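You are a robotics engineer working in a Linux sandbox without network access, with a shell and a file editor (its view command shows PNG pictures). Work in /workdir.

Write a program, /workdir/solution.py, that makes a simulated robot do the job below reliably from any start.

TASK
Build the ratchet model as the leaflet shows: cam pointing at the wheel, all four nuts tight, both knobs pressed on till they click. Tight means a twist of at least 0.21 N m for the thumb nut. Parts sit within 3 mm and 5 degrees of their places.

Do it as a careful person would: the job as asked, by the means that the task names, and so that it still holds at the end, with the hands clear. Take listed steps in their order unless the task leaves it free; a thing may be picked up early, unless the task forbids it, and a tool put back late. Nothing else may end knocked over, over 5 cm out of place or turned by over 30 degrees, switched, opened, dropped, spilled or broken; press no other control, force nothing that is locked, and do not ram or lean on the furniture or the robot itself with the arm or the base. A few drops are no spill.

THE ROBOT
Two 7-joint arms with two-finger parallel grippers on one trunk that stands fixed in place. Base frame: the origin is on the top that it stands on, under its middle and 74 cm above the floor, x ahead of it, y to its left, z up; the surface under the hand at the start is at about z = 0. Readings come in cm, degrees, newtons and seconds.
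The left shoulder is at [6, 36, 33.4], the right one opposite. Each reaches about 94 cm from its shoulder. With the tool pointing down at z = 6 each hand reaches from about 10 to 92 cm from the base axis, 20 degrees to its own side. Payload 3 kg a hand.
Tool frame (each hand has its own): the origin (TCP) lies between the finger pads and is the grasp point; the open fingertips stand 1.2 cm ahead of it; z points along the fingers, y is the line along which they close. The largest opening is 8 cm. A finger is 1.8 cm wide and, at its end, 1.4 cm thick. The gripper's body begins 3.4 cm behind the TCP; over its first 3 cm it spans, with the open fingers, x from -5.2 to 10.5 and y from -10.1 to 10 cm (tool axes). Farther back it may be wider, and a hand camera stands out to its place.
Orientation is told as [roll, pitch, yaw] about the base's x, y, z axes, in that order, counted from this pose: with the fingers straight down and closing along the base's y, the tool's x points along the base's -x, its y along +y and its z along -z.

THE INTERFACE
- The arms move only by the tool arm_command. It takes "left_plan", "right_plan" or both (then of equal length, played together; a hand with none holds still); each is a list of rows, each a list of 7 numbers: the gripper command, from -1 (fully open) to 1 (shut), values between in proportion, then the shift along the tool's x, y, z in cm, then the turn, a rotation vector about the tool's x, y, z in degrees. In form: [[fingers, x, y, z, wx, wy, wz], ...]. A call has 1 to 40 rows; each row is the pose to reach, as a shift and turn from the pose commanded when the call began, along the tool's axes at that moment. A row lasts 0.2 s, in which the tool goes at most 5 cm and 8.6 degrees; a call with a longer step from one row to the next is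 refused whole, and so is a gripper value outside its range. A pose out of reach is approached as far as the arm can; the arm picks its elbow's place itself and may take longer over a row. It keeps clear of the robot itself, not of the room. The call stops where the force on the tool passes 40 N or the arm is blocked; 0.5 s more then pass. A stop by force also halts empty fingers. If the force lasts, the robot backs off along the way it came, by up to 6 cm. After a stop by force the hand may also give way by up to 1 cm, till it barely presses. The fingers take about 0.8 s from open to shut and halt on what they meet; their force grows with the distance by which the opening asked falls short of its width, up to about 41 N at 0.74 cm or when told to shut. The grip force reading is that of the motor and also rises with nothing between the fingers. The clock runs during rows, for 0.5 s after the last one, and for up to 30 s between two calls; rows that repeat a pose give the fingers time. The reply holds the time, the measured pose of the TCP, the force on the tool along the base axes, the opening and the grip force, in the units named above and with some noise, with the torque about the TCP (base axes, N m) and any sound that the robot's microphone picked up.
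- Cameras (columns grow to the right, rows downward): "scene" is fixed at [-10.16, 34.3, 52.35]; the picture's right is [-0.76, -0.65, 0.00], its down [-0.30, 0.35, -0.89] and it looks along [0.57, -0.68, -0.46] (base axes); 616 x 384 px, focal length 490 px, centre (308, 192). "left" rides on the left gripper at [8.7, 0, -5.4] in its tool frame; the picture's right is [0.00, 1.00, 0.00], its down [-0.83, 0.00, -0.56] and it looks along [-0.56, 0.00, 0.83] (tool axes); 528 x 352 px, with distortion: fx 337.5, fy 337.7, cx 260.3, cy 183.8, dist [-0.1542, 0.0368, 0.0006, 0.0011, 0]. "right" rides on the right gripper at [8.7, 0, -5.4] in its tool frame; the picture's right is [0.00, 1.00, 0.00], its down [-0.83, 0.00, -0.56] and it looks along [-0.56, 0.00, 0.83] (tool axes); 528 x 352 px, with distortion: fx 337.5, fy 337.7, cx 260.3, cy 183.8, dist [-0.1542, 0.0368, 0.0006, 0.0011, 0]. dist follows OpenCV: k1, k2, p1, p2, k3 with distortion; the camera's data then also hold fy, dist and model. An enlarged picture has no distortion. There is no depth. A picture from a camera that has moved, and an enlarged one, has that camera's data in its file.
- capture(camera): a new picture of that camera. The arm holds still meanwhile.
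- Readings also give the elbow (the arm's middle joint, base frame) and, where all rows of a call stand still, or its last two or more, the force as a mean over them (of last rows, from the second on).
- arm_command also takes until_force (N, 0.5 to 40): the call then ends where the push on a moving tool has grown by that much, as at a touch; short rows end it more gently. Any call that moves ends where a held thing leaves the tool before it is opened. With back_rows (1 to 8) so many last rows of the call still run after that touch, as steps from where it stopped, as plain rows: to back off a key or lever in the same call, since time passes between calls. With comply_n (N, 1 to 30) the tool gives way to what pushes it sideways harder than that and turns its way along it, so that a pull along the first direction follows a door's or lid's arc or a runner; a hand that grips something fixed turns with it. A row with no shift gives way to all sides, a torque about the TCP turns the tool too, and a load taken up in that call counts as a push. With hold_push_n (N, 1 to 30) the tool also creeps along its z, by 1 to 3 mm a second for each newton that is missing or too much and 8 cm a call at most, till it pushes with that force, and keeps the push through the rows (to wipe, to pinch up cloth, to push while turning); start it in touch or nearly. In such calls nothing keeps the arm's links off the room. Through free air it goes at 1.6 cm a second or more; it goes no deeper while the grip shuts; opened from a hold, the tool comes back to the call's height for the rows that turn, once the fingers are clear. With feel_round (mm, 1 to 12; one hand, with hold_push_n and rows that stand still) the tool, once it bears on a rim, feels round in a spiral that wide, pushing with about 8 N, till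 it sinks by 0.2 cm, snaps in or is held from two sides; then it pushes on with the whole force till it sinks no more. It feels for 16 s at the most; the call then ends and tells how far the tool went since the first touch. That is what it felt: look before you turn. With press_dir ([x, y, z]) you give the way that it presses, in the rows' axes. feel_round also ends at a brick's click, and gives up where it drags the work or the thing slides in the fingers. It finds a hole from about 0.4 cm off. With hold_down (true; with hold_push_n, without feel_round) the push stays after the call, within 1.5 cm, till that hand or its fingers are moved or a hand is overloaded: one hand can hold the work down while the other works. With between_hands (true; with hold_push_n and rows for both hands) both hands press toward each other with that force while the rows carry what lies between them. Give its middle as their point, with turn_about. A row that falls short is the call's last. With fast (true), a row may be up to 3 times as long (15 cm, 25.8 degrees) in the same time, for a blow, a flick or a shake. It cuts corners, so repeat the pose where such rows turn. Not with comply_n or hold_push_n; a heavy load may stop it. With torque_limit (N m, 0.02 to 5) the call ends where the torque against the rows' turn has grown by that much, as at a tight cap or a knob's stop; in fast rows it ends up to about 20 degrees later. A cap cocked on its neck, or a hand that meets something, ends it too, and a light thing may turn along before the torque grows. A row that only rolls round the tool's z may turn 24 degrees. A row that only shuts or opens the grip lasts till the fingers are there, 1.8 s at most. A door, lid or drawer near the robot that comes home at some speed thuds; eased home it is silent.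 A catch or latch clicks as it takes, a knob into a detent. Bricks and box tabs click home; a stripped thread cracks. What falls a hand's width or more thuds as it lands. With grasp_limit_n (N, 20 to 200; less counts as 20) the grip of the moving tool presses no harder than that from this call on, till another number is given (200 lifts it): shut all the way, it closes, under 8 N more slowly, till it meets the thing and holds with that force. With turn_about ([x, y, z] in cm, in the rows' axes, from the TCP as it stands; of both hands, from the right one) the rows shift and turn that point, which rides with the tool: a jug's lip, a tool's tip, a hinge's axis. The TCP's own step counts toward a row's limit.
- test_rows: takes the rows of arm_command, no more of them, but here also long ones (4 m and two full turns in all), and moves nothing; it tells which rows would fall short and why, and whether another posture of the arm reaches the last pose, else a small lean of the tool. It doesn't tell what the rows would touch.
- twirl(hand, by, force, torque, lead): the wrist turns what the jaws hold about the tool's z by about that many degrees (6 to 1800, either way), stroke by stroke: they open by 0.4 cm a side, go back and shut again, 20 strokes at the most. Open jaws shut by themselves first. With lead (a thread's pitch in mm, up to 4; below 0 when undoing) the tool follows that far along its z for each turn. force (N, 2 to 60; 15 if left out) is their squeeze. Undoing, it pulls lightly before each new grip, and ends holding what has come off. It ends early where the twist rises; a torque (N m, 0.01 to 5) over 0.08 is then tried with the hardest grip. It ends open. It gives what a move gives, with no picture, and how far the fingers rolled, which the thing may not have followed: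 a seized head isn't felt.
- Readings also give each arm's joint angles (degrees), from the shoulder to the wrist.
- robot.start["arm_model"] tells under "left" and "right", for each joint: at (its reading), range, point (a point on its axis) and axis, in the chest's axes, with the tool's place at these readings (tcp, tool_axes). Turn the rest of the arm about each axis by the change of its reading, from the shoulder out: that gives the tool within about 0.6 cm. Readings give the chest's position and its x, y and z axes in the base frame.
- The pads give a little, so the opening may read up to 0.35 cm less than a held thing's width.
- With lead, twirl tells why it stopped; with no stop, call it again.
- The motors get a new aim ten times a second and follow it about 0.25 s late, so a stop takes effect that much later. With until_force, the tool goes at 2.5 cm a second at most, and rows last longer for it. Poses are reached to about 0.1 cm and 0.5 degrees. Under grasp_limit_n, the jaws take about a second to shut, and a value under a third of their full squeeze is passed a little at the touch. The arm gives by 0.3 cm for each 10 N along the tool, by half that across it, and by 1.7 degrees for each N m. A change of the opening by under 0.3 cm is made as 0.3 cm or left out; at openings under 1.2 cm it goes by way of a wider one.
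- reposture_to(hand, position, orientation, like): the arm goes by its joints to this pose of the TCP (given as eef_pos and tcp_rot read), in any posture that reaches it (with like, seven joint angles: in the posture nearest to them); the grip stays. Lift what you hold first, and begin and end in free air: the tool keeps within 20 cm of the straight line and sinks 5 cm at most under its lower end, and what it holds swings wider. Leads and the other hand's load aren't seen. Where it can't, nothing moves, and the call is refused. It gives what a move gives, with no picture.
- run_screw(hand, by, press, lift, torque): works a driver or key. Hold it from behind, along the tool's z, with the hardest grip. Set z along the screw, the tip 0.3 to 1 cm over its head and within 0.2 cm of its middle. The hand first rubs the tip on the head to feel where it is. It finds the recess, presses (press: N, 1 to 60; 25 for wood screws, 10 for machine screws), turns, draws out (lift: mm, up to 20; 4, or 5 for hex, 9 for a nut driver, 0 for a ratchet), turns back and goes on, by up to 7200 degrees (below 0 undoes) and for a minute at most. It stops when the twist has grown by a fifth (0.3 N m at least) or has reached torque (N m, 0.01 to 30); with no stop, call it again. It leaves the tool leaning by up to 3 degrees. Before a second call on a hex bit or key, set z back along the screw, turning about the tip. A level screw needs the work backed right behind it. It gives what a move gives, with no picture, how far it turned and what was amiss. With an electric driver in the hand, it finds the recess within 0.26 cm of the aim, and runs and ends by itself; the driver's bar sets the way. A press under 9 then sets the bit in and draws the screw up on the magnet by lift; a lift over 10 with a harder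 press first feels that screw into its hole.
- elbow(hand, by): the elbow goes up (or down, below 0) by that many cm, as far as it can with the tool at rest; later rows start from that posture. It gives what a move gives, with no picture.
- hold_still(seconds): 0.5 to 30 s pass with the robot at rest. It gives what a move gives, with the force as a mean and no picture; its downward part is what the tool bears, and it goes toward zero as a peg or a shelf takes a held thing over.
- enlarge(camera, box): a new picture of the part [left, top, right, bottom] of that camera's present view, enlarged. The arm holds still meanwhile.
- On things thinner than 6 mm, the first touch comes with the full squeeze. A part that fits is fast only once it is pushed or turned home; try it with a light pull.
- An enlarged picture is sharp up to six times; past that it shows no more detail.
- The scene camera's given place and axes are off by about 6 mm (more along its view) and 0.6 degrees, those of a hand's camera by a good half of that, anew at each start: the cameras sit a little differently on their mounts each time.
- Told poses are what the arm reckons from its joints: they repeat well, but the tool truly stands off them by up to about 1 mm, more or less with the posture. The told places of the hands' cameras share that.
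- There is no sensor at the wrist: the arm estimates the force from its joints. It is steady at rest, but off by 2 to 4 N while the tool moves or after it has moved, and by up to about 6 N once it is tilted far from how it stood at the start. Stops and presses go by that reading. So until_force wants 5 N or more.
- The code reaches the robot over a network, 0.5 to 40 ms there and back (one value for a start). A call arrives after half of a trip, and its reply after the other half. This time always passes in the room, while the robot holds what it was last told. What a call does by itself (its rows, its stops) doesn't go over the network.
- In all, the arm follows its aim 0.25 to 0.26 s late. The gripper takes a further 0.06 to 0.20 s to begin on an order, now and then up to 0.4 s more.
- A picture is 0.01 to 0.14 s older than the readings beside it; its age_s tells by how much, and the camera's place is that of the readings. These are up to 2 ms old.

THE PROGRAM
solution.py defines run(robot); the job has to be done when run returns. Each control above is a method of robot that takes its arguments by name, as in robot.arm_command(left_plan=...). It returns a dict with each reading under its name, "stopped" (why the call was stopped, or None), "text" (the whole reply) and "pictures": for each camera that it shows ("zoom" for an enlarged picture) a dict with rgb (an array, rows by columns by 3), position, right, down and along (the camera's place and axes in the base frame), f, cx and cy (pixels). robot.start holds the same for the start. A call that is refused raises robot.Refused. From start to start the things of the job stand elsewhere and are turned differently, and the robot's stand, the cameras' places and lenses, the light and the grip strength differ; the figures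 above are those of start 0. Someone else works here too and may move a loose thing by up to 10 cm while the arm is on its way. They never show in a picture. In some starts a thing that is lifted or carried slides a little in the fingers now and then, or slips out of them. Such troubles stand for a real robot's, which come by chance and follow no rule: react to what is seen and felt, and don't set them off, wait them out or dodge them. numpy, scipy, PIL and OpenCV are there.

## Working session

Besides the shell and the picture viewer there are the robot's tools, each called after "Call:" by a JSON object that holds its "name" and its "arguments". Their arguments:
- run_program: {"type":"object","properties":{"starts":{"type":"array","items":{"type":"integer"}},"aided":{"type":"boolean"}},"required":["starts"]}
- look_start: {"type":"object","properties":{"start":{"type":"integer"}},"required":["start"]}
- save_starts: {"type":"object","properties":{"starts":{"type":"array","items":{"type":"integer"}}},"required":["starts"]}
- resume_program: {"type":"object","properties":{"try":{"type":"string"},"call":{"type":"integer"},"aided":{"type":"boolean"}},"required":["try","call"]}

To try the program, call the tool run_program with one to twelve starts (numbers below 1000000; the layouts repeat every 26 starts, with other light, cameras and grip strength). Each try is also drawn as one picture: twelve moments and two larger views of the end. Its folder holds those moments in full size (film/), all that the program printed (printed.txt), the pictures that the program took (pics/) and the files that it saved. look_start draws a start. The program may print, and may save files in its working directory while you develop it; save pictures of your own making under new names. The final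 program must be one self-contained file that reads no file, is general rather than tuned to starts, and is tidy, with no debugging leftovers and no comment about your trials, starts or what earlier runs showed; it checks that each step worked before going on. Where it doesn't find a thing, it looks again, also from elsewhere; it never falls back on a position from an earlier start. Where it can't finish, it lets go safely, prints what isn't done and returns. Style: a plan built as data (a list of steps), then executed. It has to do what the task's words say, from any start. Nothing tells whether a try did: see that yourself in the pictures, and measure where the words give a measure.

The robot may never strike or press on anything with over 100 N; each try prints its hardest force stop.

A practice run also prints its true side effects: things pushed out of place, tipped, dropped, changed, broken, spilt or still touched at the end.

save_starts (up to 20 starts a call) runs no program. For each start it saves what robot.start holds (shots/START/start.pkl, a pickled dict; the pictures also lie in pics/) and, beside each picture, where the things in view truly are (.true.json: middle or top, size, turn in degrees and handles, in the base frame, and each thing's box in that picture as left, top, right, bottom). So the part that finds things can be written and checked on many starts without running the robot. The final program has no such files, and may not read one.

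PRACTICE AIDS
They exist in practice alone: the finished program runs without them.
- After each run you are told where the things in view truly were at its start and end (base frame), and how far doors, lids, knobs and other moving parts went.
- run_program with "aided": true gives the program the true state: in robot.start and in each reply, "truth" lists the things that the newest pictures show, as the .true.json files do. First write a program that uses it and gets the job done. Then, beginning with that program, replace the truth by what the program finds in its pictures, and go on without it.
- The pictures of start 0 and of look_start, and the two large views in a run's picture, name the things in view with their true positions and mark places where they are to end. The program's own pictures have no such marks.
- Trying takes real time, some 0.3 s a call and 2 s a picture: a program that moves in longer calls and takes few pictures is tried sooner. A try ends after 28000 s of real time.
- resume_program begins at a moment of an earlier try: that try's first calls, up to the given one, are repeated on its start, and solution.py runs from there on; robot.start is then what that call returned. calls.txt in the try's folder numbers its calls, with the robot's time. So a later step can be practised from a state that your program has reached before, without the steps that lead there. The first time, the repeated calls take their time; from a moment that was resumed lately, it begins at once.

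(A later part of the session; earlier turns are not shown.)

```bash
cd /workdir && cat src/4_arm.py src/5_views.py
```

```text
# ---------------------------------------------------------------- the arms

LINKS = [(0, 33.3, 0), (0, 0, -90), (0, 31.6, 90), (8.25, 0, 90), (-8.25, 38.4, -90), (0, 0, 90), (8.8, 0, 90)]
JOINT_LOW = np.array([-164.0, -99.0, -164.0, -174.0, -164.0, 1.0, -164.0])
JOINT_HIGH = np.array([164.0, 99.0, 164.0, -6.0, 164.0, 213.0, 164.0])
JOINT_WEIGHT = np.array([1.0, 1.0, 0.8, 0.8, 0.5, 0.5, 0.25])
HAND = 8
LINK_BALLS = {    # balls that cover each link, in its own frame
    0: [(0, 0, 3, 7.5), (-7, 3, 3, 7.5), (-7, -3, 3, 7.5), (0, 0, 10, 6.2), (-6, 0, 8, 7)],
    1: balls_along((0, 0, -17), (0, -3, -6), 6.0, 3),
    2: balls_along((0, 0, -7), (0, 0, 7), 6.2, 3) + balls_along((0, -7, 4), (0, -19, 0), 6.0, 3),
    3: balls_along((0, 0, -10), (4, 3, -4), 5.8, 3),
    4: balls_along((0, 0, -6.5), (0, 0, 6.5), 5.9, 3) + balls_along((-4, 4, 3), (-8.25, 10, 0), 5.8, 2),
    5: balls_along((0, 0, -24), (0, 3, -19), 5.8, 2) + balls_along((0, 7, -15), (0, 9, -5), 3.6, 4)
    + balls_along((0, 8, 0), (0, 0, 0), 5.2, 3),
    6: balls_along((8.8, 3.5, 0), (8.8, -1, 0), 5.0, 2),
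    7: [(0, 0, 7, 4.7), (4.5, 4.5, 8.3, 3)],
    HAND: balls_along((0, -7.5, -6.6), (0, 7.5, -6.6), 3.5, 6) + balls_along((0, -4.8, -0.5), (0, 4.8, -0.5), 1.8, 3)
    + [(8.7, 0, -6.2, 2.5), (5, 0, -8.5, 2), (-3.8, 0, -6.4, 2.2)]}
BALL_LINK = np.array([link for link, balls in LINK_BALLS.items() for _ in balls])
BALLS = np.array([ball for balls in LINK_BALLS.values() for ball in balls], float)
OPEN = 8.0
FINGERTIP = 1.2
TRAVEL_GAP = 2.5
BODY_GUARD = 2.0    # the robot keeps at least this much between a gripper's body and itself


def link_step(index, angle):
    offset, rise, twist = LINKS[index]
    ca, sa = round(np.cos(np.radians(twist))), round(np.sin(np.radians(twist)))
    c, s = np.cos(np.radians(angle)), np.sin(np.radians(angle))
    step = np.zeros(np.shape(angle) + (4, 4))
    step[..., 0, 0], step[..., 0, 1], step[..., 0, 3], step[..., 3, 3] = c, -s, offset, 1
    step[..., 1, 0], step[..., 1, 1], step[..., 1, 2], step[..., 1, 3] = s * ca, c * ca, -sa, -sa * rise
    step[..., 2, 0], step[..., 2, 1], step[..., 2, 2], step[..., 2, 3] = s * sa, c * sa, ca, ca * rise
    return step


def hand_prisms(opening):
    """The fingers, the gripper's body and what is mounted on it, in the tool frame."""
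    fingers = [brick(0.9, thick / 2, low, high, y=side * (opening + thick) / 2) for side in (1, -1)
               for thick, low, high in ((1.5, -0.6, FINGERTIP), (2.1, -2.0, -0.6), (2.7, -3.4, -2.0))]
    return fingers + [brick(2.2, 10.2, -10, -3.4), brick(1.3, 1.6, -8.1, -4.7, x=-3.9),
                      brick(1.8, 1.8, -8.0, -4.6, x=8.7)]


@cache
def hand_points(opening):
    """Points all over the faces of the hand that look towards the work."""
    points = []
    for prism in hand_prisms(opening):
        xs, ys = (np.linspace(a, b, int((b - a) / 0.55) + 2) for a, b in zip(prism.outline[2], prism.outline[0]))
        points += itertools.product(xs, ys, [prism.high])
        points += itertools.product(xs[[0, -1]], ys[::2], [prism.low, (prism.low + prism.high) / 2])
    return np.array(points)


class Chain:
    """The kinematics of one arm.  Joint angles are counted as the links' table counts them."""

    def __init__(self, side):
        right = side == "right"
        self.signs = np.array([1, 1, 1, -1, 1, -1, 1] if right else [-1, 1, -1, -1, -1, -1, -1], float)
        self.zeros = np.array([0, 0, 0, 0, 0, 180, 45 if right else -45], float)
        self.foot = pose((6, -36 if right else 36, 0.1))
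        self.flange = upright(0, 0, 20.7, 135 if right else -135)

    def frames(self, joints):
        frames = [np.broadcast_to(self.foot, joints.shape[:-1] + (4, 4))]
        for index in range(7):
            frames.append(frames[-1] @ link_step(index, joints[..., index]))
        return np.stack(frames + [frames[-1] @ self.flange], -3)

    def tool(self, joints):
        return self.frames(joints)[..., HAND, :, :]

    def balls(self, joints, links=BALL_LINK, balls=BALLS):
        frames = np.take(self.frames(joints), links, -3)
        return (frames[..., :3, :3] @ balls[:, :3, None])[..., 0] + frames[..., :3, 3]

    def postures(self, tool):
        """All postures that reach a pose, sampled along the last joint."""
        q7 = np.arange(-162, 163, 3.0)
        wrist = inverse(self.foot) @ tool @ inverse(self.flange) @ inverse(link_step(6, q7))
        sx, sy, sz = (inverse(wrist) @ [0, 0, LINKS[0][1], 1])[:, :3].T
        jog, upper, fore = LINKS[3][0], LINKS[2][1], LINKS[4][1]
        a, b = np.hypot(jog, upper), np.hypot(jog, fore)
        with np.errstate(invalid="ignore"):
            q4 = (np.arccos((a * a + b * b - sx * sx - sy * sy - sz * sz) / (2 * a * b))
                  - np.pi - np.arctan(jog / upper) - np.arctan(jog / fore))
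            across = jog - jog * np.cos(q4) - upper * np.sin(q4)
            spread = np.arccos((jog * np.sin(q4) - upper * np.cos(q4) - fore) / np.hypot(sx, sy))
        found = []
        for bend, flip in itertools.product((1, -1), repeat=2):
            q6 = np.arctan2(sx, sy) + bend * spread
            q5 = np.arctan2(sz / across, (np.cos(q6) * sx - np.sin(q6) * sy) / across)
            middle = np.degrees([q4, q5, q6])
            middle[2] = (middle[2] + 70) % 360 - 70
            forearm = link_step(3, middle[0]) @ link_step(4, middle[1]) @ link_step(5, middle[2])
            axes = flip * wrist[:, :3, :3] @ forearm[:, :3, :3].transpose(0, 2, 1)
            shoulder = np.degrees([np.arctan2(axes[:, 1, 2], axes[:, 0, 2]),
                                   flip * np.arccos(np.clip(flip * axes[:, 2, 2], -1, 1)),
                                   np.arctan2(axes[:, 2, 1], -axes[:, 2, 0])])
            found.append(np.vstack([shoulder, middle, q7]).T)
        found = np.vstack(found)
        return found[joint_margin(found) >= 0]

    def follow(self, joints, shift):
        """From each of some postures: those on the way when the tool is shifted straight, and whether it gets there."""
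        start, count, path = self.tool(joints), int(length(shift)) + 1, [joints]
        for share in np.minimum(np.arange(1, count + 2) / count, 1):
            frames = self.frames(path[-1])
            now, axes = frames[:, HAND], frames[:, 1:HAND, :3, 2]
            rates = np.concatenate([np.cross(axes, now[:, None, :3, 3] - frames[:, 1:HAND, :3, 3]), axes], -1)
            twist = Rotation.from_matrix(start[:, :3, :3] @ np.swapaxes(now[:, :3, :3], 1, 2)).as_rotvec()
            error = np.c_[start[:, :3, 3] + share * np.asarray(shift) - now[:, :3, 3], twist]
            change = rates @ np.linalg.solve(np.swapaxes(rates, 1, 2) @ rates + 1e-6 * np.eye(6), error[..., None])
            path.append(path[-1] + np.degrees(change[..., 0]))
        path = np.array(path)
        steps = np.abs(np.diff(path, axis=0)).max(-1)
        return path, (steps.max(0) < 8) & (steps[-1] < 1) & (joint_margin(path).min(0) > 1.5)


def joint_margin(joints):
    return np.minimum(joints - JOINT_LOW, JOINT_HIGH - joints).min(-1)


def ball_gaps(centres, radii, others, other_radii):
    """The least gap between two sets of balls, for each posture."""
    squares = ((centres ** 2).sum(-1)[..., None] + (others ** 2).sum(-1)[..., None, :]
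               - 2 * centres @ np.swapaxes(others, -1, -2))
    return (np.sqrt(np.maximum(squares, 0)) - radii[:, None] - other_radii).min((-1, -2))


class Arm:
    """One arm: where it stands, where it may go, and its moves."""

    def __init__(self, robot, side, room):
        self.robot, self.side, self.room, self.chain = robot, side, room, Chain(side)
        self.rest = np.array([0, -45, 0, -95, 0, 60, 45.0] if side == "right" else [75, -25, 0, -110, 0, 85, 0.0])
        self.other = None
        self.load, self.grip = None, None    # the thing in the fingers and its pose in the tool frame
        self.fingers = -1.0
        self.failed = []    # tool poses at which something went wrong
        self.random = np.random.default_rng(0)
        self.read(robot.start)

    def read(self, reply):
        def reading(name):
            return np.array(reply[f"{self.side}_{name}"], float)
        self.tool = pose(reading("eef_pos"), turn("xyz", reading("tcp_rot")) @ FINGERS_DOWN)
        self.joints = reading("joint angles") * self.chain.signs + self.chain.zeros
        self.width, self.force, self.twist = float(reading("grip_width")), reading("ft_force"), reading("torque")[2]
        if self.load:
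            self.load.frame = self.tool @ self.grip
        return reply

    def gap(self, joints, working=False, other=None):
        """The least room round the arm in each posture.  At work, the hand may come near the table."""
        if not joints.size:
            return np.zeros(0)
        links, balls = BALL_LINK, BALLS
        if self.load and not working:
            extra = np.array([(*carry(self.grip, (*xy, prism.low + 0.5)), 1.0) for prism in self.load.kind.prisms
                              for xy in prism.outline[::len(prism.outline) // 4]])
            links, balls = np.r_[links, [HAND] * len(extra)], np.vstack([balls, extra])
        centres, radii = self.chain.balls(joints, links, balls), balls[:, 3]
        height_on_link = np.where(links == 2, -balls[:, 1], 0)
        moving = (links > 2) | (height_on_link > 10)
        exposed = moving & ((links < HAND) | (not working))
        outer = (links > 5) | ((links == 5) & (balls[:, 2] > -10))
        body = (links == HAND) & (balls[:, 2] < -4)
        other_balls = self.other.chain.balls(self.other.joints if other is None else other)

        def between(these, those):
            return ball_gaps(centres[..., these, :], radii[these], centres[..., those, :], radii[those])
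        return np.min([
            (self.room.to_table(centres[..., exposed, :]) - radii[exposed]).min(-1),
            (self.room.to_walls(centres[..., exposed, :]) - radii[exposed]).min(-1),
            ball_gaps(centres[..., exposed, :], radii[exposed], MAST[:, :3], MAST[:, 3]),
            ball_gaps(centres[..., moving, :], radii[moving], other_balls, BALLS[:, 3]) - 3.6,
            between(outer, links < 3) - 1.0, between(body, links < 3) - BODY_GUARD,
            between(links == HAND, (links > 2) & (links < 6)) + 1.5], axis=0)

    def awkwardness(self, joints, gaps):
        """Low for postures that are plain, roomy, away from the joints' ends and near the present one."""
        return (0.05 * np.abs(joints - self.joints) @ JOINT_WEIGHT + 0.1 * np.abs(joints[..., 2])
                + 0.05 * np.abs(joints[..., 4]) + 2 * np.maximum(10 - joint_margin(joints), 0)
                + np.maximum(joints[..., 3] + 45, 0) + 8 * np.maximum(4 - gaps, 0))

    def rises(self, joints, lift):
        """From each of some postures at work: the posture so much higher, and how awkward that is (inf: no way)."""
        hovers, costs = joints.copy(), np.full(len(joints), np.inf)
        roomy = np.flatnonzero(self.gap(joints, working=True, other=self.other.rest) > 0.5)
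        if len(roomy):
            path, possible = self.chain.follow(joints[roomy], (0, 0, lift))
            path, roomy = path[::-3, possible], roomy[possible]
        if len(roomy):
            gaps = self.gap(np.vstack([path, joints[None, roomy]]), working=True, other=self.other.rest).min(0)
            hovers[roomy], swing = path[0], np.abs(path[0] - joints[roomy]).max(1)
            costs[roomy] = np.where(gaps > 0.3, self.awkwardness(joints[roomy], gaps) + swing / lift, np.inf)
        return hovers, costs

    def route(self, goal):
        """A free path of straight legs in joint space: direct, or by two trees grown towards each other."""
        ends = np.array([self.joints, goal])
        end_gaps = self.gap(ends) - 0.3

        def span(a, b):
            return length((a - b) * JOINT_WEIGHT)

        def free(a, b):
            steps = np.linspace(a, b, int(span(a, b) / 2) + 2)
            needed = np.minimum(TRAVEL_GAP, (end_gaps + 0.05 * span(steps[:, None], ends)).min(1))
            return (self.gap(steps) >= needed).all()

        if free(*ends):
            return [goal]
        trees = [[[ends[0]]], [[ends[1]]]]    # each tree is the list of its paths from the root
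        for attempt in range(1500):
            tree, other = trees[attempt % 2], trees[1 - attempt % 2]
            share = self.random.random()
            aim = share * ends[0] + (1 - share) * ends[1] + self.random.normal(0, 20 + attempt / 10, 7)
            aim = np.clip(aim, JOINT_LOW + 5, JOINT_HIGH - 5)
            near = min(tree, key=lambda path: span(path[-1], aim))
            aim = near[-1] + (aim - near[-1]) * min(1, self.random.uniform(10, 60) / span(aim, near[-1]))
            if not free(near[-1], aim):
                continue
            tree.append(near + [aim])
            facing = min(other, key=lambda path: span(path[-1], aim))
            if free(aim, facing[-1]):
                path = (tree[-1] + facing[::-1])[::-1 if attempt % 2 else 1]
                legs = [0]
                while legs[-1] < len(path) - 1:
                    legs.append(next((k for k in range(len(path) - 1, legs[-1] + 1, -1)
                                      if free(path[legs[-1]], path[k])), legs[-1] + 1))
                return [path[k] for k in legs[1:]]
        raise Trouble("no free path")

    def swing(self, start, end):
        """Follow a leg, in pieces that the arm accepts and on which the tool stays near a straight line."""
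        tools = self.chain.tool(np.linspace(start, end, 9))
        places = tools[:, :3, 3]
        if (length(places - np.linspace(places[0], places[-1], 9)).max() < 12
                and places[:, 2].min() > places[[0, -1], 2].min() - 3):
            angles = Rotation.from_matrix(tools[-1, :3, :3] @ FINGERS_DOWN).as_euler("xyz", degrees=True)
            try:
                reply = self.call("reposture_to", hand=self.side, position=places[-1].tolist(), orientation=angles.tolist(),
                                  like=((end - self.chain.zeros) * self.chain.signs).tolist())
            except Refusal:
                if np.abs(end - start).max() < 10:
                    raise
            else:
                if reply["stopped"]:
                    raise Trouble(f"the {self.side} arm was stopped on its way")
                return
        self.swing(start, (start + end) / 2)
        self.swing((start + end) / 2, end)

    def travel(self, goal):
        """Go through free air to a posture."""
        if np.abs(goal - self.joints).max() > 1:
            for start, end in itertools.pairwise([self.joints] + self.route(goal)):
                self.swing(start, end)

    def go(self, tools):
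        """Go through free air to whichever of some tool poses suits the arm best."""
        joints = np.vstack([self.chain.postures(tool) for tool in tools])
        gaps = self.gap(joints)
        joints, gaps = joints[gaps > TRAVEL_GAP], gaps[gaps > TRAVEL_GAP]
        trouble = Trouble("out of reach")
        for best in np.argsort(self.awkwardness(joints, gaps))[:60:20]:
            try:
                self.travel(joints[best])
                return self.settle()
            except Trouble as refusal:
                trouble = refusal
        raise trouble

    def call(self, control, **arguments):
        try:
            reply = self.read(getattr(self.robot, control)(**arguments))
        except self.robot.Refused as refusal:
            raise Refusal(f"{control} was refused: {refusal}") from refusal
        if self.load and (self.width < 0.3 or "left the tool" in reply["text"]):
            thing, self.load = self.load, None
            raise Slipped(thing)
        return reply

    def play(self, steps, **guards):
        """Send rows of shifts and turns in the tool's axes, with the fingers as they are."""
        reply = self.call("arm_command", **{f"{self.side}_plan": [[self.fingers, *map(float, step)] for step in steps]}, **guards)
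        if "out of reach" in reply["text"]:
            raise Trouble(f"the {self.side} hand fell short")
        return reply

    def move(self, goal, step=2.5, **guards):
        """Take the tool straight to a pose, at so many cm a row."""
        way = unscrew(inverse(self.tool) @ goal)
        count = int(np.clip(max(length(way[:3]) / step, length(way[3:]) / 7) + 1, 1, 39))
        return self.play([way * min(row / count, 1) for row in range(1, count + 2)], **guards)

    def roll(self, degrees, advance=0.0, **guards):
        """Turn the tool about its own axis, and shift it along that axis."""
        count = int(abs(degrees) / 23) + 1
        return self.play(np.linspace(0, (0, 0, advance, 0, 0, degrees), count + 1)[1:], **guards)

    def spin(self, degrees):
        """Turn the last joint alone."""
        joints = self.joints + np.eye(7)[6] * degrees
        self.swing(self.joints, joints)

    def set_fingers(self, opening):
        self.fingers = float(1 - 2 * np.clip(opening / OPEN, 0, 1))
        return self.play(np.zeros((2, 6)))

    def settle(self):
        return self.call("hold_still", seconds=0.5)


# ---------------------------------------------------------------- the hand cameras

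LENS = pose((8.66, 0, -5.35), np.array([[0, 1, 0], [-0.8268, 0, -0.5625], [-0.5625, 0, 0.8268]]).T)

TINTS = {    # hue (degrees) and saturation of the parts' colours, with the table taken as grey
    "cream": (-15, 55, 0.075, 0.26), "bronze": (-3, 38, 0.24, 0.85), "yellow": (10, 48, 0.85, 9),
    "green": (60, 140, 0.2, 9), "red": (-42, -8, 0.55, 9), "purple": (-105, -46, 0.22, 9)}


class View:
    """An undistorted picture and the place it was taken from."""

    def __init__(self, picture, camera):
        arm = camera.arm
        self.camera, self.tool, self.opening = camera, arm.tool, arm.width
        self.joints, self.other_joints = arm.joints, arm.other.joints
        self.rgb = np.asarray(picture["rgb"])
        self.size = np.array(self.rgb.shape[1::-1])
        self.focal, self.middle = picture["f"], np.array([picture["cx"], picture["cy"]]) - 0.5

    @property
    def frame(self):
        return self.tool @ LENS @ screw(self.camera.mount)

    def project(self, points, frame=None):
        local = carry(inverse(self.frame if frame is None else frame), points)
        return local[..., :2] / np.maximum(local[..., 2:], 0.1) * self.focal + self.middle

    def on_level(self, pixels, height):
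        frame, pixels = self.frame, np.asarray(pixels, float)
        rays = np.concatenate([(pixels - self.middle) / self.focal, np.ones_like(pixels[..., :1])], -1) @ frame[:3, :3].T
        return frame[:3, 3] + rays * (height - frame[2, 3]) / rays[..., 2:]

    def aimed_at(self):
        """Where the camera's axis meets the table."""
        return self.on_level(self.middle, 0)

    def holds(self, pixels, border=0):
        return ((pixels >= border) & (pixels <= self.size - 1 - border)).all(-1)

    @cached_property
    def smooth(self):
        return cv2.GaussianBlur(self.rgb.astype(np.float32), (0, 0), 1.0)

    @cached_property
    def tones(self):
        """Brightness and two colour differences, all as logarithms."""
        return np.log(self.smooth + 4) @ np.float32([[0.333, 0.707, -0.408], [0.333, 0, 0.816], [0.333, -0.707, -0.408]])

    def evidence(self, colour):
        """How much each pixel speaks for a part of that colour."""
        if colour in ("steel", "black"):
            return self.tones[..., 0] * (1 if colour == "steel" else -1)
        warm, green = np.moveaxis(self.tones[..., 1:] - self.camera.tint, -1, 0)
        hue, saturation = np.degrees(np.arctan2(green, warm)), np.hypot(warm, green)
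        first, last, least, most = TINTS[colour]
        return np.float32((hue > first) & (hue < last) & (saturation > least) & (saturation < most))

    @cached_property
    def unblocked(self):
        """1 where the robot itself is not in the picture."""
        mask, frame, arm = np.ones(self.size[::-1], np.float32), self.frame, self.camera.arm
        for prism in hand_prisms(self.opening)[:6]:
            fill(mask, self.project(carry(self.tool, prism.corners() * (1.1, 1, 1))), 0)
        centres = np.vstack([MAST[:, :3], arm.other.chain.balls(self.other_joints),
                             arm.chain.balls(self.joints)[BALL_LINK < 5]])
        radii = np.r_[MAST[:, 3], BALLS[:, 3], BALLS[BALL_LINK < 5, 3]]
        rim = disc(1, 0, 0).corners([0])
        for centre, radius in zip(centres, radii):
            if carry(inverse(frame), centre)[2] > radius:
                facing = Rotation.align_vectors([centre - frame[:3, 3]], [(0, 0, 1)])[0].as_matrix()
                fill(mask, self.project(carry(pose(centre, facing), rim * radius)), 0)
        return mask


def flatten(views, image_of, points):
    """What the views show at a grid of points: the values, and where there are any."""
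    total, count = 0, 0
    for view in views:
        across, down = np.float32(np.moveaxis(view.project(points), -1, 0))
        seen = cv2.remap(view.unblocked, across, down, cv2.INTER_NEAREST)
        values = cv2.remap(image_of(view), across, down, cv2.INTER_LINEAR, borderMode=cv2.BORDER_REPLICATE)
        total, count = total + (values.T * seen.T).T, count + seen
    return (total.T / np.maximum(count, 1).T).T, count > 0


def grid(corner, cell, cells, level):
    x, y = np.meshgrid(*(start + cell * np.arange(count) for start, count in zip(corner, cells)), indexing="ij")
    return np.stack([x, y, np.full_like(x, level)], -1)


class Camera:
    """The camera on one hand, with the error of its mounting as far as it has been measured."""

    def __init__(self, arm):
        self.arm, self.mount, self.calibrated, self.tint = arm, np.zeros(6), False, None
        self.data = arm.robot.start["pictures"][arm.side]
        self.size = np.array(self.data["rgb"].shape[1::-1])

    def cut(self, box):
        reply = self.arm.robot.enlarge(camera=self.arm.side, box=[int(edge) for edge in box])
        return View(reply["pictures"]["zoom"], self)

    def wide(self):
        return self.cut([0, 0, *self.size])

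    def quarters(self):
        half = self.size * 0.52
        return [self.cut(np.r_[corner, corner + half]) for corner in itertools.product(*zip((0, 0), self.size - half))]

    def close(self, point, radius):
        """An enlargement that shows a ball of that radius round a point."""
        local = carry(inverse(self.arm.tool @ LENS @ screw(self.mount)), point)
        ray, depth = local[:2] / max(local[2], 1), max(local[2], 1)
        k1, k2 = self.data.get("dist", [0, 0])[:2]
        spread = min(ray @ ray, 1)
        middle = (self.data["cx"], self.data["cy"]) + self.data["f"] * ray * (1 + k1 * spread + k2 * spread ** 2)
        half = self.size * np.clip(self.data["f"] * radius / depth / self.size[1], 1 / 12, 1 / 2)
        middle = np.clip(middle, half, self.size - half)
        return self.cut(np.r_[middle - half, middle + half])

    def aim(self, eye, target):
        """Take the camera to a place from which it looks at a point."""
        along = np.subtract(target, eye) / length(np.subtract(target, eye))
        level = Rotation.align_vectors([along], [(0, 0, -1)])[0].as_matrix() @ FINGERS_DOWN
        self.arm.go([pose(eye, level @ turn("z", roll)) @ inverse(LENS) for roll in range(0, 360, 15)])
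```

```bash
cd /workdir && cat src/6_fitting.py src/7_scene.py
```

```text
# ---------------------------------------------------------------- measuring a part by its edges

ON_TABLE = (1.0, 1.0, 0.03, 0, 0, 10)    # how far a pose may be off: shifts, then turns


def edge_points(kind, eye):
    """Points on a part's edges as seen from a place, all in its own frame: points, directions, shades."""
    rows = []
    for prism in (prism for prism in kind.prisms if prism.drawn):
        middle = prism.outline.mean(0)
        if prism.radius:
            angles = np.linspace(0, 2 * np.pi, int(16 + 28 * prism.radius), endpoint=False)
            spokes = np.c_[np.cos(angles), np.sin(angles)]
            rim = np.c_[middle + prism.radius * spokes, -spokes[:, 1], spokes[:, 0]]
            towards = eye[:2] - middle
            half = np.arccos(min(prism.radius / length(towards), 1))
            sides = np.arctan2(towards[1], towards[0]) + np.array([half, -half])
            uprights = middle + prism.radius * np.c_[np.cos(sides), np.sin(sides)]
        else:
            uprights = prism.outline
            rim = np.array([(*(a + share * (b - a)), *((b - a) / length(b - a)))
                            for a, b in zip(prism.outline, np.roll(prism.outline, -1, axis=0))
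                            for share in np.linspace(0, 1, min(int(length(b - a) / 0.15) + 3, 70))[1:-1]])
        flat = prism.low == prism.high
        rows += [(x, y, prism.low, dx, dy, 0, *prism.shade, 0.15 if flat else 0.01) for x, y, dx, dy in rim]
        rows += [(x - dy * prism.chamfer, y + dx * prism.chamfer, prism.high, dx, dy, 0, 0, 0, 0, 0.01 if prism.chamfer else -0.01)
                 for x, y, dx, dy in rim if not flat]
        rows += [(x, y, z, 0, 0, 1, 0, 0, 0, 0) for z in np.arange(prism.low + 0.2, prism.high - 0.1, 0.15) for x, y in uprights]
    rows = np.array(rows)
    shown = ~hidden(rows[:, :3] + rows[:, 9:] * (0, 0, 1), eye, kind.prisms, -0.04)
    return rows[shown, :3], rows[shown, 3:6], rows[shown, 6:9]


def hidden(points, eye, prisms, margin):
    """Which points cannot be seen from a place because of the prisms, grown by a margin."""
    result, rays = np.zeros(len(points), bool), eye - points
    for prism in (prism for prism in prisms if prism.high > prism.low and not prism.clear):
        normals, limits = prism.faces
        limits = limits + np.r_[np.full(len(limits) - 2, margin), max(margin, 0), 0]
        speeds = rays @ normals.T + 1e-12
        crossings = (limits - points @ normals.T) / speeds
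        result |= np.where(speeds < 0, crossings, 0).max(1).clip(0) < np.where(speeds > 0, crossings, 1).min(1).clip(None, 1)
    return result


@dataclass
class Edges:
    """Edges found in one view near those of the drawing."""
    view: View
    points: np.ndarray
    pixels: np.ndarray
    normals: np.ndarray
    scales: np.ndarray     # cm per pixel
    strong: np.ndarray
    share: float           # of the drawing's edges that the view can show
    votes: np.ndarray      # for an edge at each half pixel across the drawing's

    def misses(self, frame, camera_frame=None):
        offsets = self.view.project(carry(frame, self.points), camera_frame) - self.pixels
        return (offsets * self.normals).sum(1) * self.scales


def find_edges(view, kind, frame, others, reach):
    eye = view.frame[:3, 3]
    points, directions, shades = edge_points(kind, carry(inverse(frame), eye))
    places = carry(frame, points)
    pixels = view.project(places)
    in_tool = carry(inverse(view.tool), np.vstack([places, eye]))
    shown = view.holds(pixels, 4) & ~hidden(in_tool[:-1], in_tool[-1], hand_prisms(view.opening)[:6], 0.1)
    for other in others:
        if length(other.frame[:2, 3] - frame[:2, 3]) < 20:
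            back = inverse(other.frame)
            shown &= ~hidden(carry(back, places + (0, 0, 0.2)), carry(back, eye), other.kind.prisms, 0.15)
    along = view.project(carry(frame, points + 0.01 * directions)) - pixels
    scales = length(places - eye) / view.focal
    shown &= length(along) * scales > 0.002
    points, pixels, along, scales, shades = (rows[shown] for rows in (points, pixels, along, scales, shades))
    along = along / length(along)[:, None]
    normals = np.c_[along[:, 1], -along[:, 0]]    # they point into a figure that is seen from above
    width = max(reach / scales.mean(), 3) if len(points) else 3
    steps = np.arange(-width - 1.5, width + 1.6, 0.5)
    samples = (pixels[:, None, None] + steps[:, None, None] * normals[:, None, None]
               + np.linspace(-3, 3, 4)[:, None] * along[:, None, None])
    profiles = np.stack([ndimage.map_coordinates(view.smooth[..., k], [samples[..., 1], samples[..., 0]], order=1,
                                                 mode="nearest").mean(-1) for k in range(3)], -1)
    slopes = profiles[:, 6:] - profiles[:, :-6]
    strength = np.where(shades.any(1)[:, None], (slopes * shades[:, None]).sum(-1), length(slopes))
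    strength = strength / (profiles.mean((1, 2))[:, None] + 20)
    steps, rows = steps[3:-3], np.arange(len(points))
    peaks = (strength[:, 1:-1] >= strength[:, :-2]) & (strength[:, 1:-1] > strength[:, 2:])
    best = (peaks * np.sqrt(strength[:, 1:-1].clip(0)) * np.exp(-(steps[1:-1] / width) ** 2)).argmax(1) + 1
    before, top, after = (strength[rows, best + k] for k in (-1, 0, 1))
    offsets = steps[best] + (0.25 * (before - after) / np.minimum(before - 2 * top + after, -1e-9)).clip(-0.5, 0.5)
    votes = ndimage.grey_dilation(peaks * np.sqrt(strength[:, 1:-1].clip(0.03, 0.25) - 0.03), size=(1, 5))
    return Edges(view, points, pixels + offsets[:, None] * normals, normals, scales,
                 peaks[rows, best - 1] & (top > 0.06), shown.mean(), ndimage.gaussian_filter1d(votes, 2, mode="constant"))


def best_shift(kind, frame, views, others, reach):
    """The pose, shifted and turned on its level within a reach, at which most of a part's edges are met."""
    along = np.linspace(-reach, reach, 25)
    turns = np.degrees(along[::2] / kind.reach) if kind.closing else [0]
    trials = np.array([(x, y, 0, 0, 0, yaw) for x in along for y in along for yaw in turns])
    scores = -1e-3 * length(trials)
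    for edges in (find_edges(view, kind, frame, others, 1.5 * reach) for view in views):
        rates = np.array([edges.misses(nudged(frame, 0.01 * unit)) - edges.misses(frame) for unit in np.eye(6)])
        count = edges.votes.shape[1]
        index = np.rint(count / 2 - 0.5 + 200 * trials @ rates / edges.scales).astype(int).clip(0, count - 1)
        scores += edges.votes[np.arange(len(edges.points)), index].sum(1)
    return nudged(frame, trials[scores.argmax()])


def nudged(frame, change):
    """A pose shifted along the base's axes and turned about its own origin."""
    return pose(frame[:3, 3]) @ screw(change) @ pose(axes=frame[:3, :3])


@dataclass
class Match:
    kind: Kind
    frame: np.ndarray
    support: float    # the share of the visible edges that were found where the drawing has them
    shown: float
    score: float = 0.0


def refine(kind, frame, views, others=(), slack=ON_TABLE, reaches=(0.4, 0.2, 0.1), mount_slack=np.zeros(6)):
    """Fit a part's pose, and if wanted the camera's mounting, to the edges in some views."""
    camera, slack = views[0].camera, np.r_[slack, mount_slack]
    free, first_mount, state = np.flatnonzero(slack), camera.mount.copy(), np.zeros(12)

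    def placed(values):
        return nudged(frame, values[:6])

    def misses(values):
        lens = LENS @ screw(first_mount + values[6:])
        return np.concatenate([edges.misses(placed(values), edges.view.tool @ lens) for edges in found])

    for reach in reaches:
        found = [find_edges(view, kind, placed(state), others, reach) for view in views]
        strong, scales = (np.concatenate([getattr(edges, name) for edges in found]) for name in ("strong", "scales"))
        if strong.sum() < 12:
            return Match(kind, frame, 0.0, 0.0)
        noise = np.hypot(0.015, 0.5 * scales)
        for softness in (reach, reach / 2, reach / 4, reach / 4):
            errors = misses(state)
            jacobian = np.stack([misses(state + 1e-3 * np.eye(12)[k]) - errors for k in free], 1) / 1e-3
            weights = strong / (1 + (errors / np.hypot(softness, noise)) ** 2) ** 2 / noise ** 2
            weights = weights * min(1, 60 * len(views) / strong.sum())
            normal = jacobian.T @ (jacobian * weights[:, None]) + np.diag(slack[free] ** -2.0)
            state[free] -= np.linalg.solve(normal, jacobian.T @ (weights * errors) + state[free] / slack[free] ** 2)
        camera.mount = first_mount + state[6:]
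    support = (strong & (np.abs(misses(state)) < np.hypot(0.05, 1.2 * scales))).mean()
    return Match(kind, placed(state), support, max(edges.share for edges in found))


def locate(kind, frame, views, others=(), reach=0.6, slack=ON_TABLE):
    """Measure a part that lies within a reach of where it is thought to be."""
    return refine(kind, best_shift(kind, frame, views, others, reach), views, others, slack, (0.15, 0.1))


# ---------------------------------------------------------------- finding a part by its colour and outline

def sketch(kind, yaw, slant, cell, half):
    """How a part shows in the evidence at its level, seen along a slant (cm aside per cm of height)."""
    image = np.zeros((2 * half + 1,) * 2, np.float32)
    side, top, hole = {"steel": (0, 1, -0.7), "black": (1, 0.6, 1)}.get(kind.colour, (1, 1, 0))

    def pixels(points):
        points = carry(upright(0, 0, 0, yaw), points)
        return ((points[:, :2] - (points[:, 2:] - kind.level) * slant) / cell + half)[:, ::-1]
    for prism in kind.prisms:
        if prism.own or (prism.drawn and prism.high > prism.low):
            fill(image, pixels(prism.corners()), side * prism.own)
            fill(image, pixels(prism.corners([prism.high])), top * prism.own)
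        elif prism.shade == DARKER:
            fill(image, pixels(prism.corners()), hole)
    return cv2.GaussianBlur(image, (0, 0), 0.8)


def likely_places(kind, views, centre, radius, close=True):
    """Poses near a point at which the views look like the part, best first, each with its likeness."""
    cell = (0.08 if close else 0.2) * (2.5 if kind is BASE else 1)
    eye = views[0].frame[:3, 3]
    slant = (eye[:2] - centre[:2]) / (eye[2] - kind.level) * close
    half = int((kind.reach + 0.6 + 1.2 * length(slant) + (kind is BASE)) / cell)
    steps = int(radius / cell)
    points = grid(centre[:2] - (half + steps) * cell, cell, (2 * (half + steps) + 1,) * 2, kind.level)
    evidence, seen = flatten(views, lambda view: view.evidence(kind.colour), points)
    if not seen.any():
        return []
    evidence = np.float32(np.where(seen, evidence, np.median(evidence[seen])))
    evidence += 0.04 * np.float32(np.indices(seen.shape).sum(0) % 2)
    yaws = range(0, 180 if kind.sign or kind is COVER else 360, 6 if close or kind is BASE else 20) if kind.closing else [0]
    sketches = [sketch(kind, yaw, slant, cell, half) for yaw in yaws]
    scores = np.array([cv2.matchTemplate(evidence, image, cv2.TM_CCOEFF_NORMED) for image in sketches])
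    best, places = scores.max(0) * seen[half:-half, half:-half], []
    for i, j in np.argwhere((best == ndimage.maximum_filter(best, int(2.5 / cell))) & (best > 0.45)):
        which = scores[:, i, j].argmax()
        contrast = best[i, j] * evidence[i:i + 2 * half + 1, j:j + 2 * half + 1].std() / sketches[which].std()
        if contrast > (0.08 if kind.colour == "steel" else 0.4):
            places.append((best[i, j], upright(*points[i + half, j + half, :2], 0, yaws[which])))
    return sorted(places, key=lambda place: -place[0])


def sign_strength(kind, frame, views):
    if not kind.sign:
        return 0.0
    colour, points = kind.sign
    values, seen = flatten(views, lambda view: view.evidence(colour), carry(frame, points)[None])
    return (values * seen).mean()


def recognise(kind, views, centre, radius, others):
    """The best match for this kind among what the views show near a point, or None."""
    matches = []
    for likeness, frame in likely_places(kind, views, centre, radius)[:2]:
        for half_turn in (0, 180) if kind.sign or kind is COVER else (0,):
            match = refine(kind, frame @ upright(0, 0, 0, half_turn), views, others, reaches=(0.6, 0.3, 0.15, 0.1))
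            match.score = match.support + likeness + 2 * sign_strength(kind, match.frame, views)
            matches.append(match)
    return max(matches, key=lambda match: match.score, default=None)


# ---------------------------------------------------------------- the survey of the table

MAP = grid(CORNER, CELL, CELLS, 0)
WORK_WIDTH = 90.0    # the stretch of table, from the side wall on, that is searched


def table_masks(views):
    """From one place: where bare table shows on the map, where something warmer does, and what shows at all."""
    tones, seen = flatten(views, lambda view: view.tones, MAP)
    tones = cv2.GaussianBlur(np.float32(tones), (0, 0), 1.3)
    warm, green = np.moveaxis(tones[..., 1:] - views[0].camera.tint, -1, 0)
    even = seen & (length(np.hypot(*np.gradient(tones, axis=(0, 1))) * (1, 1.5, 1.5)) < 0.04) & (warm < 0.2)
    labels, _ = ndimage.label(cv2.morphologyEx(np.uint8(even), cv2.MORPH_OPEN, np.ones((4, 4))))
    wide_and_grey = (grown(np.uint8(labels == 0), 3.5) == 0) & (np.abs(warm) < 0.05) & (np.abs(green) < 0.04)
    return np.isin(labels, labels[wide_and_grey]), seen & (warm > 0.1), seen


def bulky(mask):
    """The parts of a mask that are wider than any loose part."""
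    return cv2.morphologyEx(np.uint8(mask), cv2.MORPH_OPEN, np.ones((int(10 / CELL) + 1,) * 2))


def side_wall(bare, warm):
    """The straight line at which the table gives way to the wall on the robot's right."""
    along, best = np.arange(0, 70, 1.0), (0, None)
    for yaw in np.arange(-8, 8.1, 0.5):
        normal, run = turn("z", yaw)[:2, 1], turn("z", yaw)[:2, 0]
        offsets = np.arange(-96, -44, CELL)
        line = offsets[:, None, None] * normal + along[:, None] * run

        def band(mask, distances):
            return np.mean([at_cells(mask, line + distance * normal) for distance in distances], 0)
        scores = (band(bare, (1.5, 2.5, 3.5)) * band(warm, (-0.25, -1, -3)) * (1 - band(warm, (0.25, 0.75)))).sum(1)
        best = max(best, (scores.max(), (normal, offsets[scores.argmax()] + 0.3)), key=lambda pair: pair[0])
    return best[1] if best[0] > 12 else None


class Scene:
    """What is known about the table, and the looking that keeps it up to date."""

    def __init__(self, room):
        self.room, self.stations, self.sightings = room, [], []

    def things(self, kind):
        return [thing for thing in self.room.things if thing.kind is kind]

    def others(self, thing):
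        return [other for other in self.room.things if other is not thing]

    def look_from(self, camera, eye, target):
        camera.aim(eye, target)
        views = camera.quarters()
        if camera.tint is None:
            tones, seen = flatten(views, lambda view: view.tones, grid((14, -46), 0.5, (70, 90), 0))
            colours = tones[seen][:, 1:]
            camera.tint = np.median(colours, 0)
            for reach in (0.1, 0.05, 0.03):
                camera.tint = np.median(colours[length(colours - camera.tint) < reach], 0)
        return views

    def look_over(self, camera, point, height=40):
        """Pictures of a point and what is round it, from as nearly overhead as the arm allows."""
        towards = np.array([34.0, -20.0]) - point[:2]
        for aside, rise in ((0, 0), (6, 2), (13, 4), (22, 8)):
            try:
                eye = point[:2] + aside * towards / max(length(towards), 1)
                return self.look_from(camera, (*eye, height + rise), (*point[:2], 0))
            except Trouble:
                continue
        raise Trouble("no place to look from")

    def chart(self):
        """Draw the walls and the fixed things into the room from all survey pictures."""
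        bare, warm, seen = (np.any(masks, 0) for masks in zip(*map(table_masks, self.stations)))
        wall = side_wall(bare, warm & ~bare) or self.room.walls[0]
        normal, offset = wall
        ahead = np.array([normal[1], -normal[0]])
        beside, before = MAP[..., :2] @ normal - offset, MAP[..., :2] @ ahead
        depth = max(np.percentile(before[bare & (beside > 1) & (beside < 20)], 99.5), 68)
        self.room.walls = [wall, (-ahead, -depth)]
        free = bare | self.footprints() | (beside < 2) | (before < 14) | (~seen & (before < 40) & (beside < 70))
        fixed = ~free & (grown(bulky(~free), 1.5) > 0)
        fixed = cv2.morphologyEx(np.uint8(fixed & (before < depth)), cv2.MORPH_OPEN, np.ones((15, 15)))
        fronts = np.where(fixed, before, np.inf).min(0)
        edge = np.percentile(np.r_[fronts[(fronts > 45) & (fronts < 60)], 60], 25)
        leaflet = np.abs(ndimage.median_filter(fronts, int(8 / CELL)) - edge) < 1.5    # it stands at the back and leans away
        nearer = np.maximum.accumulate(fixed * (fronts <= 45), axis=0)
        inside = ndimage.distance_transform_edt(nearer) * CELL
        heights = np.maximum(nearer * (3 + 5 * inside), leaflet * (before > edge) * (1 + 2.2 * (before - edge)))
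        self.room.fixtures = np.float32(np.minimum(heights, TALLEST))
        self.room.update()

    def footprints(self):
        mask = np.zeros(CELLS, np.uint8)
        for thing in self.room.things:
            for prism in thing.kind.prisms:
                mask |= outline_mask(thing, prism)[0]
        return grown(mask, 1.5) > 0

    def explained(self, view, point, without=None):
        """Whether a point lies, in a view, on a thing that is already known."""
        pixel, margin = view.project(point), 0.5 * view.focal / length(point - view.frame[:3, 3])
        return any(cv2.pointPolygonTest(cv2.convexHull(np.float32(view.project(carry(thing.frame, prism.corners())))),
                                        tuple(map(float, pixel)), True) > -margin
                   for thing in self.others(without) for prism in thing.kind.prisms)

    def identify(self, camera, views, kind, frame, without=None):
        """Enlarge a likely place and tell which part of that colour stands there."""
        middle = carry(frame, kind.middle)
        views = [camera.close(middle, 7 if kind in (BASE, COVER) else kind.reach + 2.5)] + views * (kind in (BASE, COVER))
        matches = [recognise(rival, views, middle, 2 + length(rival.middle[:2]), self.others(without))
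                   for rival in KINDS if rival.colour == kind.colour]
        best = max(filter(None, matches), key=lambda match: match.score, default=None)
        if DEBUG: DEBUG('identify', views, kind, frame, matches)
        return best if best and best.support > 0.55 and best.shown > 0.55 else None

    def candidates(self, views, blocked, kind, without=None):
        fixed = 1 - grown(1 - bulky(blocked & ~self.footprints()), 1.5)
        normal, offset = self.room.walls[0]
        for _, frame in likely_places(kind, views, views[0].aimed_at(), views[0].frame[2, 3], close=False):
            middle = carry(frame, kind.middle)
            in_area = 0 < middle[0] < 72 and 0 < middle[:2] @ normal - offset < WORK_WIDTH
            if in_area and (kind is BASE or not at_cells(fixed, middle)) and not self.explained(views[0], middle, without):
                yield frame

    def scan(self, camera, views):
        """Add the parts that the views show and that are not known yet."""
        bare, _, seen = table_masks(views)
        for kind in (kind for kind in KINDS if not self.sure_of(kind)):
            for frame in itertools.islice(self.candidates(views, seen & ~bare, kind), kind.count + 2):
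                if self.sure_of(kind):
                    break
                match = self.identify(camera, views, kind, frame)
                if match and not self.explained(views[0], carry(match.frame, match.kind.middle)):
                    thing = Thing(match.kind, match.frame, match.support)
                    self.sightings.append((thing, views[0], views[0].project(carry(thing.frame, thing.kind.middle))))
                    self.room.things.append(thing)
                    for doubtful in sorted(self.things(match.kind), key=lambda thing: -thing.support)[match.kind.count:]:
                        self.room.things.remove(doubtful)

    def sure_of(self, kind):
        return sum(thing.support > 0.7 for thing in self.things(kind)) >= kind.count

    def calibrate(self, camera):
        """Measure how the camera sits on its hand, from pictures of the base taken while only the wrist turns."""
        arm, base, views = camera.arm, self.things(BASE)[0], []
        sweep = np.linspace(-145, 145, 6)
        for lean, height in itertools.product((0, 15, 30, 45), (17, 21)):
            tools = [upright(*base.frame[:2, 3], 0, yaw) @ pose(axes=turn("y", lean)) @ pose((0, 0, height), FINGERS_DOWN)
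                     for yaw in range(0, 360, 30)]
            joints = np.vstack([arm.chain.postures(tool) for tool in tools])[::5, None].repeat(len(sweep), 1)
            joints[..., 6] = sweep
            gaps = arm.gap(joints).min(1) if len(joints) else np.zeros(0)
            if (gaps > 2).any():
                break
        else:
            raise Trouble("no room to look at the base")
        for posture in joints[np.argmin(arm.awkwardness(joints[:, 0], gaps) + 1000 * (gaps <= 2))]:
            if views:
                arm.spin(posture[6] - arm.joints[6])
            else:
                arm.travel(posture)
            arm.settle()
            views.append(camera.wide())
        match = refine(BASE, base.frame, views, self.others(base), (1, 1, 0.03, 0.15, 0.15, 5),
                       (1.2, 0.7, 0.4, 0.2, 0.1), mount_slack=np.full(6, 0.4))
        if DEBUG: DEBUG('calibrate', views, BASE, base.frame, [match])
        if match.support < 0.7:
            camera.mount = np.zeros(6)
            raise Astray(base)
        for thing, view, pixel in self.sightings:
            shift = view.on_level(pixel, thing.kind.level) - carry(thing.frame, thing.kind.middle)
            thing.frame = pose(shift) @ thing.frame
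        self.move_base(match.frame)
        camera.calibrated, self.sightings = True, []

    def move_base(self, frame):
        """Note a new pose for the base and for all that is built on it."""
        base = self.things(BASE)[0]
        base.frame = levelled(frame)
        for thing in self.room.things:
            if thing.seat is not None:
                thing.frame = base.frame @ thing.seat

    def find_base(self, views, guesses=()):
        """Find the base anew, at one of some guessed poses or by its colour."""
        base = self.things(BASE)[0]
        loose = [thing for thing in self.others(base) if thing.seat is None]
        by_colour = [frame @ upright(0, 0, 0, 180 * (frame[0, :2] @ base.frame[0, :2] < 0))
                     for _, frame in likely_places(BASE, views, base.frame[:3, 3], 14)[:2]]
        match = max((refine(BASE, frame, views, loose, (1, 1, 0.03, 0, 0, 5), (1.0, 0.5, 0.25, 0.1))
                     for frame in (*guesses, *by_colour, base.frame)), key=lambda match: match.support * (match.shown > 0.3))
        if DEBUG: DEBUG('findbase', views, BASE, base.frame, [match])
        if match.support < 0.6:
            raise Astray(base)
        self.move_base(match.frame)

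    def review(self, camera, point, doubted=()):
        """Look again round a point: forget the loose things that are gone from there, and add what is new."""
        views = self.look_over(camera, point)
        for thing in [thing for thing in self.room.things if thing.seat is None and thing.kind is not BASE]:
            if thing in doubted:
                self.room.things.remove(thing)
            elif length(thing.frame[:2, 3] - point[:2]) < 9:
                close = [camera.close(carry(thing.frame, thing.kind.middle), min(thing.kind.reach + 2, 7))]
                match = locate(thing.kind, thing.frame, close, self.others(thing))
                if match.support > 0.55:
                    thing.frame = match.frame
                elif match.shown > 0.7:
                    self.room.things.remove(thing)
        self.scan(camera, views)
        self.room.update()

    def search(self, camera, first, kinds=KINDS):
        """Look all over the table, from a point outwards, until no part of these kinds is missing."""
        normal, offset = self.room.walls[0]
        points = [np.array([x, (offset + beside - x * normal[0]) / normal[1]])
                  for x in (16, 34, 52) for beside in np.arange(8, WORK_WIDTH, 17)]
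        for point in sorted(points, key=lambda point: length(point - first[:2])):
            if not set(self.missing()) & set(kinds):
                break
            with suppress(Trouble):
                self.scan(camera, self.look_over(camera, point))
                self.room.update()

    def missing(self):
        return [kind for kind in KINDS if len(self.things(kind)) < kind.count]
```

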